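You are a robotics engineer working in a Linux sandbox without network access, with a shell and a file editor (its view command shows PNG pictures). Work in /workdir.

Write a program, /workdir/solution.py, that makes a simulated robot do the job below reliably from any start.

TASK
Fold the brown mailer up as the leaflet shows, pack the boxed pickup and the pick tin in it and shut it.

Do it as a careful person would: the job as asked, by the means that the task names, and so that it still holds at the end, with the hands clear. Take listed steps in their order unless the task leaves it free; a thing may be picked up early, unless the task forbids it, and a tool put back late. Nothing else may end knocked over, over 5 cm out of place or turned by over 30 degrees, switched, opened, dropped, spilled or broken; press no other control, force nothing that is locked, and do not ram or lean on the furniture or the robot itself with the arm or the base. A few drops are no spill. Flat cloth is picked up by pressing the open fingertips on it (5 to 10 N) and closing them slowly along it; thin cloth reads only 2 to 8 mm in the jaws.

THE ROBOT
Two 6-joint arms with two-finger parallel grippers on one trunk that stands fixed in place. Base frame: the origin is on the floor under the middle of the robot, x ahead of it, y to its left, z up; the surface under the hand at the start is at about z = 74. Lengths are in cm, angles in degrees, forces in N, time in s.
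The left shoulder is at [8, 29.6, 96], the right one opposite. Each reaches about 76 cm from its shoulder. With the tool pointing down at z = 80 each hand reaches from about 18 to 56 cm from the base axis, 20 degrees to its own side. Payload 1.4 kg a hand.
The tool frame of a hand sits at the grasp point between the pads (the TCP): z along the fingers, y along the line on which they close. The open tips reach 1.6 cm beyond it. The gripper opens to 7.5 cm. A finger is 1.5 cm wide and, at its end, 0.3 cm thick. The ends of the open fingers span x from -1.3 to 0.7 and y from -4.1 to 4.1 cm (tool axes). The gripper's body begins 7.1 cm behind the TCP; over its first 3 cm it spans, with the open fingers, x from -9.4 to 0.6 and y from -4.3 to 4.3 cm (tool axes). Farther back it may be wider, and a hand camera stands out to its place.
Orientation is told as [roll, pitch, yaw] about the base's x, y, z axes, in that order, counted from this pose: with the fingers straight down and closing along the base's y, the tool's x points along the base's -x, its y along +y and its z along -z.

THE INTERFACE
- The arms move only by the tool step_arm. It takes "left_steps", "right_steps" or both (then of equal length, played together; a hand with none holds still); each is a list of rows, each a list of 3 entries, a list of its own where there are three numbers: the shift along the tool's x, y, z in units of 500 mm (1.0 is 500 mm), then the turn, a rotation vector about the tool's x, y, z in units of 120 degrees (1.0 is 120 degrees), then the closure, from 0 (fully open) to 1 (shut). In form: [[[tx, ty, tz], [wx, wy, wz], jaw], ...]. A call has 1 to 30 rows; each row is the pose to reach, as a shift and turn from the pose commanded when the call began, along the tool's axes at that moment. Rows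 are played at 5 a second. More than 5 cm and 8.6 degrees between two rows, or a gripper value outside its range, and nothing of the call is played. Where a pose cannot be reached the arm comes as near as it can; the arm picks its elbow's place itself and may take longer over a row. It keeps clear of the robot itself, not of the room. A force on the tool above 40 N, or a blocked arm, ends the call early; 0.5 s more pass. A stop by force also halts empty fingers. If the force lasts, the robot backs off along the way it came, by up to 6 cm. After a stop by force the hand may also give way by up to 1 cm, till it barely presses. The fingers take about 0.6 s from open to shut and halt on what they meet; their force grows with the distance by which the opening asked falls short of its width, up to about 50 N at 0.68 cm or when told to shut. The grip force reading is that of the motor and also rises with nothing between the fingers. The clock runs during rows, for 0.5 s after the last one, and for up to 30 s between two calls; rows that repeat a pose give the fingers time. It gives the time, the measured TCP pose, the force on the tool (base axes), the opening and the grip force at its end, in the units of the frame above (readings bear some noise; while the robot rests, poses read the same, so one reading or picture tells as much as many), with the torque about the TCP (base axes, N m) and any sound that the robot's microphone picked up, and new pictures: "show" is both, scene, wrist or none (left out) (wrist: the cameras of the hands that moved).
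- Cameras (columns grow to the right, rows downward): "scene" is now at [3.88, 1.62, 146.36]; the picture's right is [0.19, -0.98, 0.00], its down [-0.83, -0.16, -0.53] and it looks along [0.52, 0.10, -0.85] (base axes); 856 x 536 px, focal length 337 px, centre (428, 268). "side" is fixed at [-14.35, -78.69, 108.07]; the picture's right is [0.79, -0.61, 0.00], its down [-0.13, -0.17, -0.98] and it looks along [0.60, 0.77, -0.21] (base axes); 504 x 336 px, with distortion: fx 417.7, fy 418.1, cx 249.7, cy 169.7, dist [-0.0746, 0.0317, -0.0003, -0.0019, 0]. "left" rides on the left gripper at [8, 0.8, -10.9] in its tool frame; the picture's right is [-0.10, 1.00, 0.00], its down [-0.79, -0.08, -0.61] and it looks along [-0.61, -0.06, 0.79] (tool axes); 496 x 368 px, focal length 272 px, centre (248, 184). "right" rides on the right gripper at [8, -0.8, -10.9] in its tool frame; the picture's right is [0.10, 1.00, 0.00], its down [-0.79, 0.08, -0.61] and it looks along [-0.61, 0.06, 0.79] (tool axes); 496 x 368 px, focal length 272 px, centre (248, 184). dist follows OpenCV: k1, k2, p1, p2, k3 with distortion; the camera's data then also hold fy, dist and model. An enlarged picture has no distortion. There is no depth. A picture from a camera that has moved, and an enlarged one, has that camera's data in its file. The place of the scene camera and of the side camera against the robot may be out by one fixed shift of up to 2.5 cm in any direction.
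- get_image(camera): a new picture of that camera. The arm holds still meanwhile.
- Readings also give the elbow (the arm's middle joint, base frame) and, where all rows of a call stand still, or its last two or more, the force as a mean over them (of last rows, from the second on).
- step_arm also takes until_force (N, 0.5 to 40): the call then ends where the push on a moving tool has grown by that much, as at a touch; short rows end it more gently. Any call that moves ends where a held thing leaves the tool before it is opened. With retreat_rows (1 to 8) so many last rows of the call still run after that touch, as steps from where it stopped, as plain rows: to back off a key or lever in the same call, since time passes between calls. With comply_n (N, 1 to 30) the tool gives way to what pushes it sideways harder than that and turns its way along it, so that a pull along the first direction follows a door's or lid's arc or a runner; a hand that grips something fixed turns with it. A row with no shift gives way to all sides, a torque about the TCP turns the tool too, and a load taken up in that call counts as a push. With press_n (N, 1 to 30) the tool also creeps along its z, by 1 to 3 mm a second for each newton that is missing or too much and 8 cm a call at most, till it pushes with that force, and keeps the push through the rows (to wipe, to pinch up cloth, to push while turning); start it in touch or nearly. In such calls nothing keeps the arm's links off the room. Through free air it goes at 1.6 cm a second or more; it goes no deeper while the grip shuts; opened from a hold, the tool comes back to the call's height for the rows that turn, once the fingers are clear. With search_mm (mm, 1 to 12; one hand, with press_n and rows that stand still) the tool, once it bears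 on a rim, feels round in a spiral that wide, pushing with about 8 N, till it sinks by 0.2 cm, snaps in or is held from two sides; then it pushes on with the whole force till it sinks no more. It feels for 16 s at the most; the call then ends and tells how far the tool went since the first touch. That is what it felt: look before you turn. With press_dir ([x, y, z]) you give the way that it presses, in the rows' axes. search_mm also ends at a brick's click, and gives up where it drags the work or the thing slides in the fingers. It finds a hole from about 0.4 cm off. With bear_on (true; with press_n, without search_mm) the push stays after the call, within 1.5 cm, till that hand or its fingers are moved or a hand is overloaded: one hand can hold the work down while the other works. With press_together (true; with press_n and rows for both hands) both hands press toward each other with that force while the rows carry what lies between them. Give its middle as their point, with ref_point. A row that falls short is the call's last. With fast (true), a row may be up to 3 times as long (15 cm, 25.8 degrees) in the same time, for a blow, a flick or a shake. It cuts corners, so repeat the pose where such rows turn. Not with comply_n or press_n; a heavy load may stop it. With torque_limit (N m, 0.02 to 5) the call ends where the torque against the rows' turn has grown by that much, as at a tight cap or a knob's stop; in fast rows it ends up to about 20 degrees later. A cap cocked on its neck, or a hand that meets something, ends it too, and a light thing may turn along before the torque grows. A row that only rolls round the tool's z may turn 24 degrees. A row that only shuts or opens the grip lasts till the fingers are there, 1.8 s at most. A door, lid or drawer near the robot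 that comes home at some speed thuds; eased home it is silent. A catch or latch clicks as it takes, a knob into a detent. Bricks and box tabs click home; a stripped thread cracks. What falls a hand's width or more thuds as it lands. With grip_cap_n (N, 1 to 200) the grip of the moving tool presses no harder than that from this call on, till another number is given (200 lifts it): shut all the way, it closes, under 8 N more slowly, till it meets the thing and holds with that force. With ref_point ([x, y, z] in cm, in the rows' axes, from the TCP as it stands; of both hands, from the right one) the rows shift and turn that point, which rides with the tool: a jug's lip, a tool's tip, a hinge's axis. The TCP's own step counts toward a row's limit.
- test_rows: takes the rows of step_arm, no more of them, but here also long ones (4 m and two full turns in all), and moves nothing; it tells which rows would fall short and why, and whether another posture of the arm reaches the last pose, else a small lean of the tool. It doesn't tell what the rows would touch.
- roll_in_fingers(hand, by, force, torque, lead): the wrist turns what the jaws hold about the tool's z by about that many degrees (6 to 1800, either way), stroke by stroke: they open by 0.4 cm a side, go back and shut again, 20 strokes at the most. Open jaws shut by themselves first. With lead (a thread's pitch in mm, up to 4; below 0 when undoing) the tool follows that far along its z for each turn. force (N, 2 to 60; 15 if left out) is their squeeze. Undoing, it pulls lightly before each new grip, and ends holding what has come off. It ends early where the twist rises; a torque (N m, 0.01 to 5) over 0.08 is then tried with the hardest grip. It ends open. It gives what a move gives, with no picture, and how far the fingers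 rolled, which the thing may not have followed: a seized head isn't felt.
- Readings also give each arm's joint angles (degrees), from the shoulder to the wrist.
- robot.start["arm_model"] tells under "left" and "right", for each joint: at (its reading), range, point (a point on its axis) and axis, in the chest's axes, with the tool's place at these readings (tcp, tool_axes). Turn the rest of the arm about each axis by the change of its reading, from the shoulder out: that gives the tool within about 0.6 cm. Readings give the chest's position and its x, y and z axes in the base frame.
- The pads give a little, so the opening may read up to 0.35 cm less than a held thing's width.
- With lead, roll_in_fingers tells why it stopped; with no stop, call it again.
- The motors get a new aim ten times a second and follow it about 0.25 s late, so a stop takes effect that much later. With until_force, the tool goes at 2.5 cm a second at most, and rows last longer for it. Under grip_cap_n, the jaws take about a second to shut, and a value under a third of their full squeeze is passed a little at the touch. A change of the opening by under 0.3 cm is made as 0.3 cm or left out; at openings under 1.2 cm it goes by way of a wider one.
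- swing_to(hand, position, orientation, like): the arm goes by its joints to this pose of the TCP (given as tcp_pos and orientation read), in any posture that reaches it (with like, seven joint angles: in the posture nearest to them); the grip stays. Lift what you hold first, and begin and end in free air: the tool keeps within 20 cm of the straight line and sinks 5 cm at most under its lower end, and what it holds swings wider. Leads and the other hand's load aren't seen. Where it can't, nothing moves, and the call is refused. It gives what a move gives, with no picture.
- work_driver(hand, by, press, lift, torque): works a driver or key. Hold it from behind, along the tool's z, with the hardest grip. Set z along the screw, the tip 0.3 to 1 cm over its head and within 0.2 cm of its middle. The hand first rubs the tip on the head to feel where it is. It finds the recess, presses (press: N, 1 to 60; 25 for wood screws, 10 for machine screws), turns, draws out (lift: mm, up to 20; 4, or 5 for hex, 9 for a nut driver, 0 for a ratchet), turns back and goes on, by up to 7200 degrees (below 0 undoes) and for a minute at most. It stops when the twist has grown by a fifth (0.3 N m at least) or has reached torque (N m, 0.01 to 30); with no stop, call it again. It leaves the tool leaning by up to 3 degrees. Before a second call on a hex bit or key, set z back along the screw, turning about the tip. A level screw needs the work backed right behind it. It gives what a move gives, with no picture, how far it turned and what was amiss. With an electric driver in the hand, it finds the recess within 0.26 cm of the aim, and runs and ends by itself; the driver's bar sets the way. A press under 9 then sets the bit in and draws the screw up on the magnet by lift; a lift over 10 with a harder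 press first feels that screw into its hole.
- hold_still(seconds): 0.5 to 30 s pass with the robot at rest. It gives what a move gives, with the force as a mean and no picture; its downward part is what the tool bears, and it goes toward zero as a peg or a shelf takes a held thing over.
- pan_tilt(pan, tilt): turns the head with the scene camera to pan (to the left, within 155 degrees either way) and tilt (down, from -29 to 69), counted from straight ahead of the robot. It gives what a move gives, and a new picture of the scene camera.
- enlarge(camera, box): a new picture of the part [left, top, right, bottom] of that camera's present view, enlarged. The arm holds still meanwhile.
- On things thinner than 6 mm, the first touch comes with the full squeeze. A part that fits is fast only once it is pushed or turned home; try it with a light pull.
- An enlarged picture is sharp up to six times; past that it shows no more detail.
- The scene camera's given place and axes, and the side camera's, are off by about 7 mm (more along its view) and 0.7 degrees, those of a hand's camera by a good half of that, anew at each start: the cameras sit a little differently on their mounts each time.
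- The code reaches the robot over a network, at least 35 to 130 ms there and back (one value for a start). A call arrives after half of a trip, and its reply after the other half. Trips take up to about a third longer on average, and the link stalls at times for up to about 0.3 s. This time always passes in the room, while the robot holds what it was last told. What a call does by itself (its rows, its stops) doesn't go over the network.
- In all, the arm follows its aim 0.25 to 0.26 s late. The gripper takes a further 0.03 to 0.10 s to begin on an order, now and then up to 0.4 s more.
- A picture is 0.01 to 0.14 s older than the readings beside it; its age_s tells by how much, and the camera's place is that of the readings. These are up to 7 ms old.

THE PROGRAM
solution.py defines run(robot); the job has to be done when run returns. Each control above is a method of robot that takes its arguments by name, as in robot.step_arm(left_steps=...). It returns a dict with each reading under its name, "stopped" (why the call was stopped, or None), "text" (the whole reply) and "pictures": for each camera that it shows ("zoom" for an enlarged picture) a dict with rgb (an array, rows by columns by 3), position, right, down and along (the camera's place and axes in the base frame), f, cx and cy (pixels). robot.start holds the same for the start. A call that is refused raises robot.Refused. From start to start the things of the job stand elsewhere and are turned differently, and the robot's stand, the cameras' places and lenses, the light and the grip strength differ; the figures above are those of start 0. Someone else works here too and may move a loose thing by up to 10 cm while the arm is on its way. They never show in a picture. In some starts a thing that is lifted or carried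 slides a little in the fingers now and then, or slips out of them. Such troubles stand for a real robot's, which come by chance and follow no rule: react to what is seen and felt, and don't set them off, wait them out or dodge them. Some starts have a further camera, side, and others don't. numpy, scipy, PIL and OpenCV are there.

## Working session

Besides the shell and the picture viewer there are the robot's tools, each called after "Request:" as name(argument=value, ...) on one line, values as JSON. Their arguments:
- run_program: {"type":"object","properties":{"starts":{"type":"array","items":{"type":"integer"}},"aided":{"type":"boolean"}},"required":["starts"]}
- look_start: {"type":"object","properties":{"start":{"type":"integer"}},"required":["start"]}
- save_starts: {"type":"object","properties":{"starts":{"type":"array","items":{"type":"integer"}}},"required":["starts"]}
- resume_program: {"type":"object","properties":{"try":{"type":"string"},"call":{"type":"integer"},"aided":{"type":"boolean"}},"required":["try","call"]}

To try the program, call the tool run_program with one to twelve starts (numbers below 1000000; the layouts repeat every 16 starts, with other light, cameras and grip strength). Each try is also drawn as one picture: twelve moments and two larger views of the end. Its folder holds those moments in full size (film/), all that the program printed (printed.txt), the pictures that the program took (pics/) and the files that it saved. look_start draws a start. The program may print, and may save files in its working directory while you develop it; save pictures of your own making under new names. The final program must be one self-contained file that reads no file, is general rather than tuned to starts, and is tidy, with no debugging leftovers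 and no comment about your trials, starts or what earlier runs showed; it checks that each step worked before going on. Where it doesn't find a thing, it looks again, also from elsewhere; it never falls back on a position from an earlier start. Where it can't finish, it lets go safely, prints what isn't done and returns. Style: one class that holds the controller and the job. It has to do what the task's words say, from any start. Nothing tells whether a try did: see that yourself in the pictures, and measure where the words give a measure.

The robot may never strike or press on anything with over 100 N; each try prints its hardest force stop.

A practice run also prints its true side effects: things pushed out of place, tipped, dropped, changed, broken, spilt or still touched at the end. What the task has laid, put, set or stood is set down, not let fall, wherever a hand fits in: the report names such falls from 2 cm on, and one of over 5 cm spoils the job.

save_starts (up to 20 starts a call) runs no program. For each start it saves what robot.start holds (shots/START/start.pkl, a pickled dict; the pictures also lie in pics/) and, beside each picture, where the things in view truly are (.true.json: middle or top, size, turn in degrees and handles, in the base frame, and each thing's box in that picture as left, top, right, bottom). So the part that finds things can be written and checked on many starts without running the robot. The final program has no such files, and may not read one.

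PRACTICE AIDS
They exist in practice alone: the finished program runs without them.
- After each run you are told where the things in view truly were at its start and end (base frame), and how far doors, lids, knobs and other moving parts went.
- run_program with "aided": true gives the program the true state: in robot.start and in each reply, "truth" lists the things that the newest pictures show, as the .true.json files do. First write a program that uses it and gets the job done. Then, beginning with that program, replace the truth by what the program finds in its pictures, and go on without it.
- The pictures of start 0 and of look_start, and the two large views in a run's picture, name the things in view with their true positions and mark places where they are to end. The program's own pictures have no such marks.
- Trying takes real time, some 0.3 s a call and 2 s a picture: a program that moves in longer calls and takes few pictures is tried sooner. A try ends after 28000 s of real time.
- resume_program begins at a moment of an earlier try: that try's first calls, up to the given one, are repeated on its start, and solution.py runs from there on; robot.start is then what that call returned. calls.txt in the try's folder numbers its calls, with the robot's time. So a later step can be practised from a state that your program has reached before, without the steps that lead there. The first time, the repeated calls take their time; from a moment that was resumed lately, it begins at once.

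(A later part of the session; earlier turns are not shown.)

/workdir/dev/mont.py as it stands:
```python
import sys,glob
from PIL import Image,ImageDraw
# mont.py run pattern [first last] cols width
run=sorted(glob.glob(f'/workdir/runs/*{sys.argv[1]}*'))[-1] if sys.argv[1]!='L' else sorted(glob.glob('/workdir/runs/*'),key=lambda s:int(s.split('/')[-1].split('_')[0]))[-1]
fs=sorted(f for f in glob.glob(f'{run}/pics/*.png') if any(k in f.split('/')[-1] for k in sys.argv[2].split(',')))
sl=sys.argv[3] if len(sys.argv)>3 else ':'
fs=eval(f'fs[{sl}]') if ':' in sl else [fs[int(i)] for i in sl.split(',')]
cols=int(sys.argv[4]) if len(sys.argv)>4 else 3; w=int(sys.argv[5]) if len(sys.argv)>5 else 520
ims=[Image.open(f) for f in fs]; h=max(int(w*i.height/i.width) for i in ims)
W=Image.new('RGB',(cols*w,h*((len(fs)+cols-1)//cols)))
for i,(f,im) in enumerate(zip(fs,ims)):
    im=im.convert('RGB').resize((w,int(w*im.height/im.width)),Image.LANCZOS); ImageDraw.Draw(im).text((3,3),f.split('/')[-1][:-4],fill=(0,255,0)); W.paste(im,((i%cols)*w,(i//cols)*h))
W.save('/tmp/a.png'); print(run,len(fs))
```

```bash
cd /workdir; dev/l; python3 dev/mont.py L zoom 2::2 4 400
```

```text
== runs/043_start13
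pried      t=345 [37.7, 0.4, 74.1] -87.0 0 front=70 back=60 lid?=5 Rfe=91 Rbe=86 Rw?=13 Ri=13 Lfe=90 Lbe=86 Lw?=-1
     0 tip [21.3 -0.3  2.9] lag [ 0.3  0.1 -0.4] F [ 1. -0. -0.] Ro=6 Rt=5 Ri=21 Rfe=91 Rbe=86 front=70 back=60 [37.7, 0.4] -87.0 0
     1 tip [20.  -0.4  5.4] lag [ 0.3  0.1 -0.5] F [ 3.  3. -2.] Ro=14 Rt=8 Ri=25 Rfe=91 Rbe=86 front=70 back=60 [37.7, 0.4] -87.0 0
     2 tip [18.2 -0.5  7.2] lag [ 0.3  0.  -0.4] F [ 2.  3. -2.] Ro=31 Rt=10 Ri=27 Rfe=91 Rbe=86 front=70 back=60 [37.7, 0.4] -87.0 0
     3 tip [15.7 -0.6  7.9] lag [ 0.1 -0.1 -0.3] F [ 4.  2. -1.] Ro=52 Rt=9 Ri=26 Rfe=91 Rbe=86 front=70 back=60 [37.7, 0.4] -87.0 0
     4 tip [12.8 -0.6  7.9] lag [-0.  -0.1  0.1] F [ 2. -0.  2.] Ro=72 Rt=8 Ri=24 Rfe=91 Rbe=86 front=70 back=60 [37.7, 0.4] -87.0 0
     5 tip [ 9.6 -0.6  7.7] lag [-0.  -0.1 -0. ] F [ 1.  2. -1.] Ro=91 Rt=7 Ri=23 Rfe=92 Rbe=91 front=70 back=60 [37.7, 0.4] -87.0 0
     6 tip [ 7.3 -0.5  6.9] lag [-0.   0.   0.1] F [ 3. -1. -2.] Ro=100 Rt=15 Ri=33 Rfe=124 Rbe=110 front=69 back=61 [37.7, 0.4] -87.0 0
     7 tip [ 6.7 -0.4  6. ] lag [-0.2  0.1  0.1] F [0. 1. 0.] Ro=100 Rt=39 Ri=37 Rfe=123 Rbe=112 front=67 back=61 [37.7, 0.4] -87.0 0
     8 tip [ 6.5 -0.3  5.5] lag [-0.4  0.3  0.3] F [ 0. -1.  1.] Ro=99 Rt=54 Ri=38 Rfe=115 Rbe=111 front=67 back=61 [37.7, 0.4] -87.0 0
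     9 tip [ 6.4 -0.1  5.1] lag [-0.7  0.5  0.6] F [ 3. -1.  8.] Ro=100 Rt=42 Ri=61 Rfe=122 Rbe=112 front=66 back=61 [37.7, 0.4] -87.0 0
    10 tip [ 6.5 -0.1  4.8] lag [-0.9  0.4  1. ] F [  9. -11.  26.] Ro=101 Rt=26 Ri=80 Rfe=121 Rbe=113 front=66 back=61 [37.7, 0.4] -87.0 0
STOP 206 stopped in row 2 (right hand): the force on the tool passed its limit at 49 N (the readings are from after the stop); the commanded pose is now the measured one
abort      t=365 [38.0, 0.8, 74.1] -86.0 0 front=66 back=60 lid?=5 Rfe=119 Rbe=112 Rw=13 Ro=101 Rt=20 Ri=86 Lfe=90 Lbe=86 Lw?=-1
     right tip [6.27 0.45 5.88] lag [-1.09  0.98  2.06] rot [2.3 0.8 0.6] F [ 5.7 -7.2 23.3] w 3.65
     left tip [-4.45 -0.06  0.39] lag [3.01 3.66 2.32] rot [ 8.4 -7.1  1.3] F [-1.1 -1.5  6.3] w 0.0
/workdir/runs/043_start13 6
```

View /tmp/a.png

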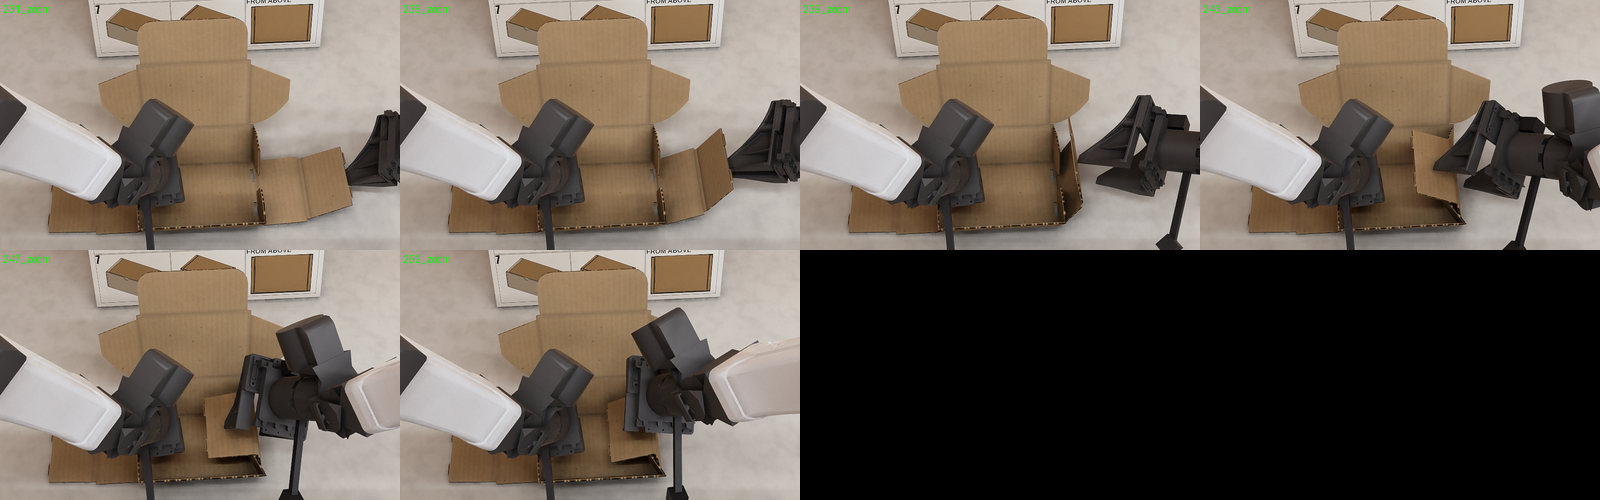

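```bash
cd /workdir; ls; wc -l src/* dev/*.py
```

```text
__pycache__
dev
pics
runs
shots
solution.py
src
start0
   271 src/00_head.py
    86 src/10_motion.py
   170 src/20_fit.py
    46 src/30_setup.py
   106 src/40_fold.py
    40 dev/calfit.py
    31 dev/calfit2.py
    17 dev/e1.py
    14 dev/e10.py
    19 dev/e11.py
    23 dev/e12.py
    17 dev/e13.py
    22 dev/e14.py
    24 dev/e15.py
     9 dev/e16.py
    27 dev/e17.py
     8 dev/e18.py
    41 dev/e19.py
    22 dev/e2.py
    14 dev/e20.py
    12 dev/e21.py
    26 dev/e22.py
    13 dev/e23.py
    26 dev/e3.py
    19 dev/e4.py
    15 dev/e5.py
    14 dev/e6.py
    20 dev/e7.py
    28 dev/e8.py
    11 dev/e9.py
    77 dev/flatfit.py
    15 dev/g1.py
    16 dev/g2.py
    12 dev/g3.py
     7 dev/g4.py
     9 dev/g5.py
     7 dev/g6.py
    16 dev/g7.py
    13 dev/g8.py
    72 dev/geo.py
    80 dev/harness.py
    18 dev/k1.py
    84 dev/lib0.py
    13 dev/mont.py
     3 dev/sub.py
    20 dev/t1.py
     5 dev/tail.py
    21 dev/tips.py
    14 dev/tops.py
    18 dev/util.py
  1711 total
```

```bash
cd /workdir; cat src/00_head.py src/10_motion.py
```

```text
"""Fold the brown mailer, pack the boxed pickup and the pick tin in it, and shut it.

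Lengths are in cm and angles in degrees. The mailer's frame has its origin on the table under the
middle of the floor panel, X to the right, Y toward the lid and Z up.
"""
from collections import namedtuple

import cv2
import numpy as np
from scipy.spatial.transform import Rotation

RIGHT, LEFT = 1, -1
NAME = {RIGHT: 'right', LEFT: 'left'}
TABLE = 74.0
UP = np.array([0.0, 0.0, 1.0])
FINGERS_DOWN = np.diag([-1.0, 1.0, -1.0])
TIP = np.array([0.1, 0.0, 1.6])
CAMERA = np.array([8.0, 0.0, -12.5])  # from the fingertips
DECK_EDGE = 18.5  # the nearest that a hand's camera may come, for the robot's own body
OPEN = 7.5
CARD = 0.3

# A waypoint of the fingertips: speed is in cm a row, force is what they are to push with there.
Way = namedtuple('Way', 'point axes gap speed force', defaults=(0.0, 3.0, (0, 0, 0)))


def vec(*values):
    return np.array(values, float)


def unit(v):
    return v / (np.linalg.norm(v, axis=-1, keepdims=True) + 1e-12)


def turn(v):
    return cv2.Rodrigues(np.radians(np.asarray(v, float)))[0]


def turn_of(matrix):
    return np.degrees(Rotation.from_matrix(matrix).as_rotvec())


def sin(a):
    return np.sin(np.radians(a))


def cos(a):
    return np.cos(np.radians(a))


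def atan2(y, x):
    return np.degrees(np.arctan2(y, x))


def wrap(a):
    return (a + 180) % 360 - 180


def tool(fin=90, back=0, side=0):
    """Fingers down with their broad part toward the heading fin; the wrist then leans away from
    that heading by back, and to the right of it by side."""
    return turn([0, 0, fin]) @ turn([side, 0, 0]) @ turn([0, -back, 0]) @ FINGERS_DOWN


def grip(hand, fin=90, back=0, side=0):
    """tool() as told for the right hand, mirrored for the left one."""
    return tool(fin, back, side) if hand == RIGHT else tool(180 - fin, back, -side)


SQUARE = turn([0, 0, -90])  # the mailer's axes when its lid points away from the robot

# The arm: base turn, upper arm, forearm and wrist link (from the vertical), wrist swing and roll.
UPPER_ARM, FOREARM, WRIST_LINK = 26.4, 25.23, 7.38
WRIST_TO_TCP = vec(4.34, 0, 16.67)
STIFFNESS = vec(250, 300, 220, 15, 14, 9)  # N m a radian
JOINT_STEPS = np.eye(6) + np.pad(np.triu(np.ones((3, 3)), 1), (1, 2))  # how each motor changes those angles


def shoulder(hand):
    return vec(6, -30 * hand, 96)


def joints_of(hand, position, axes):
    """The joint angles for a TCP pose, and how many degrees they keep from the nearest limit."""
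    wrist = position - axes @ WRIST_TO_TCP - shoulder(hand)
    heading = atan2(wrist[1], wrist[0])
    local = turn([0, 0, -heading]) @ axes
    link = atan2(local[0, 2], local[2, 2]) % 360
    swing = -np.degrees(np.arcsin(np.clip(local[1, 2], -1, 1)))
    roll = atan2(local[1, 0], local[1, 1])
    out = np.hypot(wrist[0], wrist[1]) - 2 - WRIST_LINK * sin(link)
    up = wrist[2] - WRIST_LINK * cos(link)
    bend = (out ** 2 + up ** 2 - UPPER_ARM ** 2 - FOREARM ** 2) / (2 * UPPER_ARM * FOREARM)
    elbow = np.degrees(np.arccos(np.clip(bend, -1, 1)))
    upper = atan2(out, up) - atan2(FOREARM * sin(elbow), UPPER_ARM + FOREARM * cos(elbow))
    slack = min(elbow - 12 - 100 * max(bend - 1, 0), 161 - elbow, 88 - abs(link - upper - elbow - 13.75),
                88 - abs(swing), 118 - abs(roll), upper + 88)
    return vec(heading, upper, upper + elbow, link, swing, roll), slack


def pose_of(hand, q):
    out = 2 + UPPER_ARM * sin(q[1]) + FOREARM * sin(q[2]) + WRIST_LINK * sin(q[3])
    up = UPPER_ARM * cos(q[1]) + FOREARM * cos(q[2]) + WRIST_LINK * cos(q[3])
    axes = turn([0, 0, q[0]]) @ turn([0, q[3], 0]) @ turn([q[4], 0, 0]) @ turn([0, 0, q[5]])
    return shoulder(hand) + vec(out * cos(q[0]), out * sin(q[0]), up) + axes @ WRIST_TO_TCP, axes


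def turned_by(hand, position, axes, change):
    """A TCP pose after the motors have turned by change."""
    q, _ = joints_of(hand, position, axes)
    before, after = pose_of(hand, q), pose_of(hand, q + change @ JOINT_STEPS)
    return position + after[0] - before[0], after[1] @ before[1].T @ axes


def pushing(hand, position, axes, force):
    """The command that makes the soft joints push with force when the hand is held at this pose."""
    if not np.any(force):
        return position, axes
    nudged = [turned_by(hand, position, axes, step) for step in np.degrees(1e-4) * np.eye(6)]
    torques = np.array([p - position + (a - axes) @ TIP for p, a in nudged]) / 1e-4 @ force / 100
    return turned_by(hand, position, axes, np.degrees(torques / STIFFNESS))


def easiest(hand, points, options):
    """The first of these tool axes that leaves the arm room at all points, or else the roomiest."""
    def room(axes):
        return min(min(joints_of(hand, point - axes @ TIP, axes)[1], 5 * ((point + axes @ CAMERA)[0] - DECK_EDGE))
                   for point in points)

    return max(options, key=lambda axes: min(room(axes), 15))


def clearance(axes, gap):
    """How far the lowest corner of the fingertips lies below their middle."""
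    return 0.6 * abs(axes[2, 0]) + (gap / 2 + 0.3) * abs(axes[2, 1])


def blank_panels():
    """The flat blank: for each panel its parent, a point of its crease, the way that it extends
    from there, and its convex outline, which begins and ends on the crease."""
    def both_halves(points):
        return points + [(-x, y) for x, y in reversed(points)]

    panels = {
        'floor': (None, (0, 0), (0, 1), both_halves([(9.33, -5.64), (9.33, 5.64)])),
        'front': ('floor', (0, -5.64), (0, -1), both_halves([(9, -5.64), (9, -12.45)])),
        'back': ('floor', (0, 5.64), (0, 1), both_halves([(9, 5.64), (9, 12.54)])),
        'lid': ('back', (0, 12.54), (0, 1), both_halves([(8.2, 12.54), (8.2, 23.53)])),
        'tuck': ('lid', (0, 23.53), (0, 1), both_halves(
            [(7.7, 23.53), (7.7, 27.65), (7.5, 28.5), (7.1, 29.1), (6.5, 29.5), (5.7, 29.65)]))}
    ear = [(9, 5.8), (14.05, 5.8), (14.05, 10.7), (11.6, 12.03), (9, 12.24)]
    wing = [(8.2, 12.7), (10.2, 13.3), (11.4, 14.1), (12.2, 14.9), (14.05, 17.3), (14.05, 20.6), (8.2, 22.8)]
    for s in (RIGHT, LEFT):
        for name, parent, outline in (
                ('front ear', 'front', [(x, -y) for x, y in ear]),
                ('back ear', 'back', ear),
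                ('wing', 'lid', wing),
                ('outer', 'floor', [(9.33, -5.72), (16.23, -5.72), (16.23, 5.72), (9.33, 5.72)]),
                ('top', ('outer', s), [(16.23, -5.28), (16.92, -5.28), (16.92, 5.28), (16.23, 5.28)]),
                ('inner', ('top', s), [(16.92, -5.28), (23.58, -5.02), (23.58, 5.02), (16.92, 5.28)])):
            panels[name, s] = (parent, (s * outline[0][0], 0), (s, 0), [(s * x, y) for x, y in outline])
    return panels


def outline_samples(panels, step=0.45):
    """Points along the panels' edges: the panel, the point and the edge's outward normal."""
    owners, points, normals = [], [], []
    for index, (name, (_, _, _, outline)) in enumerate(panels.items()):
        corners = np.array(outline, float)
        for a, b in zip(corners, np.roll(corners, -1, 0)):
            normal = unit(vec(b[1] - a[1], a[0] - b[0]))
            normal *= np.sign(normal @ (a - corners.mean(0)))
            count = max(1, int(np.linalg.norm(b - a) / step))
            for share in (np.arange(count) + 0.5) / count:
                x, y = a + (b - a) * share
                on_notch = y < -12.4 and abs(x) < 1.3
                on_tab = abs(x) > 23.5 and 1.8 < abs(y) < 4.1
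                if not (on_notch or on_tab):
                    owners.append(index)
                    points.append((x, y, 0))
                    normals.append((*normal, 0))
    return np.array(owners), np.array(points), np.array(normals)


PANELS = blank_panels()
MIDDLE = vec(0, 4.6, 0)  # of the smallest circle round the flat blank
INDEX = {name: i for i, name in enumerate(PANELS)}
PARENT = [INDEX.get(panel[0]) for panel in PANELS.values()]
CREASE = np.array([(*panel[1], 0) for panel in PANELS.values()], float)
CREASE_AXIS = np.cross([(*panel[2], 0) for panel in PANELS.values()], UP)
OUTLINE = [np.array([(x, y, 0) for x, y in panel[3]], float) for panel in PANELS.values()]
EDGE_OWNER, EDGE_POINT, EDGE_NORMAL = outline_samples(PANELS)
CARRIED_BY = np.eye(len(PANELS), dtype=bool)
for _child, _parent in enumerate(PARENT[1:], 1):
    CARRIED_BY[_child] |= CARRIED_BY[_parent]


def shape_of(blank):
    """Each panel's rotation and shift from flat coordinates, for blank = (x, y, yaw, creases...)."""
    turns, shifts = [turn([0, 0, blank[2]])], [vec(blank[0], blank[1], TABLE + CARD / 2)]
    for i, parent in enumerate(PARENT[1:], 1):
        turns.append(turns[parent] @ turn(CREASE_AXIS[i] * blank[2 + i]))
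        shifts.append(shifts[parent] + (turns[parent] - turns[i]) @ CREASE[i])
    return np.array(turns), np.array(shifts)


def panel_hits(shape, eye, points):
    """For rays from eye through points: the nearest panel met, and where (1 is at the point)."""
    nearest, panel = np.full(len(points), np.inf), np.full(len(points), -1)
    for i, (axes, shift) in enumerate(zip(*shape)):
        start, rays = (eye - shift) @ axes, (points - eye) @ axes
        reach = -start[2] / np.where(np.abs(rays[:, 2]) < 1e-9, 1e-9, rays[:, 2])
        hit = start[:2] + reach[:, None] * rays[:, :2]
        corners = OUTLINE[i][:, :2]
        along = np.roll(corners, -1, 0) - corners
        cross = along[:, 0] * (hit[:, 1:] - corners[:, 1]) - along[:, 1] * (hit[:, :1] - corners[:, 0])
        better = ((cross > 0).all(1) | (cross < 0).all(1)) & (reach > 0) & (reach < nearest)
        nearest[better], panel[better] = reach[better], i
    return panel, nearest


def project(view, points):
    local = (np.asarray(points, float) - view['eye']) @ view['axes']
    return view['centre'] + view['f'] * local[..., :2] / np.maximum(local[..., 2:], 0.1)


def unproject(view, pixels, height):
    """Where the rays through pixels meet the level that lies height over the table."""
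    flat = (np.asarray(pixels, float) - view['centre']) / view['f']
    rays = np.concatenate([flat, np.ones_like(flat[..., :1])], -1) @ view['axes'].T
    return view['eye'] + rays * (TABLE + height - view['eye'][2]) / np.minimum(rays[..., 2:], -1e-3)


def sample(image, pixels):
    pixels = np.clip(pixels - 0.5, -9, 9999).astype(np.float32)
    return cv2.remap(image, pixels[..., 0], pixels[..., 1], cv2.INTER_LINEAR,
                     borderMode=cv2.BORDER_CONSTANT, borderValue=(np.nan,) * 4)


# The estimate: each arm's errors (joint zeros, their slopes, its stand, its camera's mount), the
# scene camera's error, and the blank's place and crease angles.
ARM_SPREAD = np.r_[0.7, 1.5, 1.5, 4, 2.5, 3.5, [0.4] * 6, 0.9, 0.9, 0.9, 0.6, 0.8, 0.5, [0.5] * 3, [0.45] * 3]
ARM = {RIGHT: slice(0, 24), LEFT: slice(24, 48)}
SCENE = slice(48, 54)
BLANK = slice(54, 56 + len(PANELS))
WORK_MIDDLE = vec(36, 0, 80)


def true_pose(hand, position, axes, errors):
    """Where a hand truly is when it reads this pose: its joints' zeros are off and its wrist sags."""
    q, _ = joints_of(hand, position, axes)
    middle = vec(45 * hand, 45, 140, 170, 0, 0)
    change = errors[:6] + errors[6:12] * np.radians(q - middle)
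    change[3] += 0.5 * sin(q[3])
    change[4] += 0.3 * sin(q[4]) * cos(q[3])
    position, axes = turned_by(hand, position, axes, change)
    stand = turn(errors[15:18])
    return WORK_MIDDLE + stand @ (position - WORK_MIDDLE) + errors[12:15], stand @ axes


class MailerJob:
    """The controller and the job."""

    def __init__(self, robot):
        self.robot = robot
        self.reading = dict(robot.start)
        self.command = {hand: self.read_pose(hand) for hand in NAME}
        self.gap = {hand: self.reading[NAME[hand] + '_width'] for hand in NAME}
        spread = np.r_[ARM_SPREAD, ARM_SPREAD, [1.5] * 3, [0.7] * 3, 5, 5, 10, [0.2] * (len(PANELS) - 1)]
        self.state, self.doubt = np.zeros(len(spread)), np.diag(spread ** 2)
        self.scene = robot.start['pictures']['scene']

    # ------------------------------------------------------------------ moving

    def call(self, control, **arguments):
        reply = getattr(self.robot, control)(**arguments)
        self.reading.update(reply)
        return reply

    def read_pose(self, hand):
        angles = self.reading[NAME[hand] + '_orientation']
        axes = Rotation.from_euler('xyz', angles, degrees=True).as_matrix() @ FINGERS_DOWN
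        return vec(*self.reading[NAME[hand] + '_tcp_pos']), axes

    def width(self, hand):
        return self.reading[NAME[hand] + '_width']

    def frame(self):
        x, y, yaw = self.state[BLANK][:3]
        return vec(x, y, TABLE), turn([0, 0, yaw])

    def true_tip(self, hand):
        position, axes = true_pose(hand, *self.read_pose(hand), self.state[ARM[hand]])
        return position + axes @ TIP

    def tip(self, hand):
        """The point between a hand's fingertips and the tool's axes, in the mailer's frame."""
        position, axes = true_pose(hand, *self.read_pose(hand), self.state[ARM[hand]])
        origin, frame = self.frame()
        return (position + axes @ TIP - origin) @ frame, frame.T @ axes

    def at(self, point, axes, gap=0.0, speed=3.0, force=(0, 0, 0)):
        """A waypoint that is told in the mailer's frame."""
        origin, frame = self.frame()
        return Way(origin + frame @ point, frame @ axes, gap, speed, frame @ force)

    def aim(self, hand, point, axes):
        """The pose to command so that the fingertips truly come to point."""
        wanted = point - axes @ TIP
        position, turned = wanted, axes
        for _ in range(4):
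            got, got_axes = true_pose(hand, position, turned, self.state[ARM[hand]])
            position, turned = position + wanted - got, axes @ got_axes.T @ turned
        return position, turned

    def rows_to(self, hand, waypoints):
        rows, (position, axes), gap = [], self.command[hand], self.gap[hand]
        for point, new_axes, new_gap, speed, force in waypoints:
            new_position, new_axes = pushing(hand, *self.aim(hand, point, new_axes), force)
            start, end = position + axes @ TIP, new_position + new_axes @ TIP
            twist = turn_of(axes.T @ new_axes)
            count = int(max(np.linalg.norm(end - start) / speed, np.linalg.norm(twist) / min(8, 3 + 2 * speed))) + 1
            for share in np.arange(1, count + 1) / count:
                between = axes @ turn(twist * share)
                rows.append((start + (end - start) * share - between @ TIP, between, gap + (new_gap - gap) * share))
            position, axes, gap = new_position, new_axes, new_gap
        return rows

    def move(self, paths, **options):
        """Play each hand's waypoints, both hands at once. False if the robot stopped on the way."""
        rows = {hand: self.rows_to(hand, waypoints) for hand, waypoints in paths.items()}
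        count = max(map(len, rows.values()))
        for first in range(0, count, 30):
            steps, ends = {}, {}
            for hand, path in rows.items():
                part = (path + path[-1:] * (count - len(path)))[first:first + 30]
                position, axes = self.command[hand]
                steps[NAME[hand] + '_steps'] = [
                    [((p - position) @ axes / 50).tolist(), (turn_of(axes.T @ a) / 120).tolist(),
                     float(np.clip(1 - gap / OPEN, 0, 1))] for p, a, gap in part]
                ends[hand] = part[-1]
            reply = self.call('step_arm', **steps, **options)
            for hand, (position, axes, gap) in ends.items():
                self.command[hand], self.gap[hand] = (position, axes), gap
            if reply['stopped'] or 'out of reach' in reply['text']:
                for hand in NAME if reply['stopped'] else rows:
                    self.command[hand] = self.read_pose(hand)
                return False
        return True

    def go(self, hand, *waypoints, **options):
        return self.move({hand: waypoints}, **options)

    def wait(self, seconds):
        while seconds > 0:
            self.call('hold_still', seconds=float(np.clip(seconds, 0.5, 30)))
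            seconds -= 30
```

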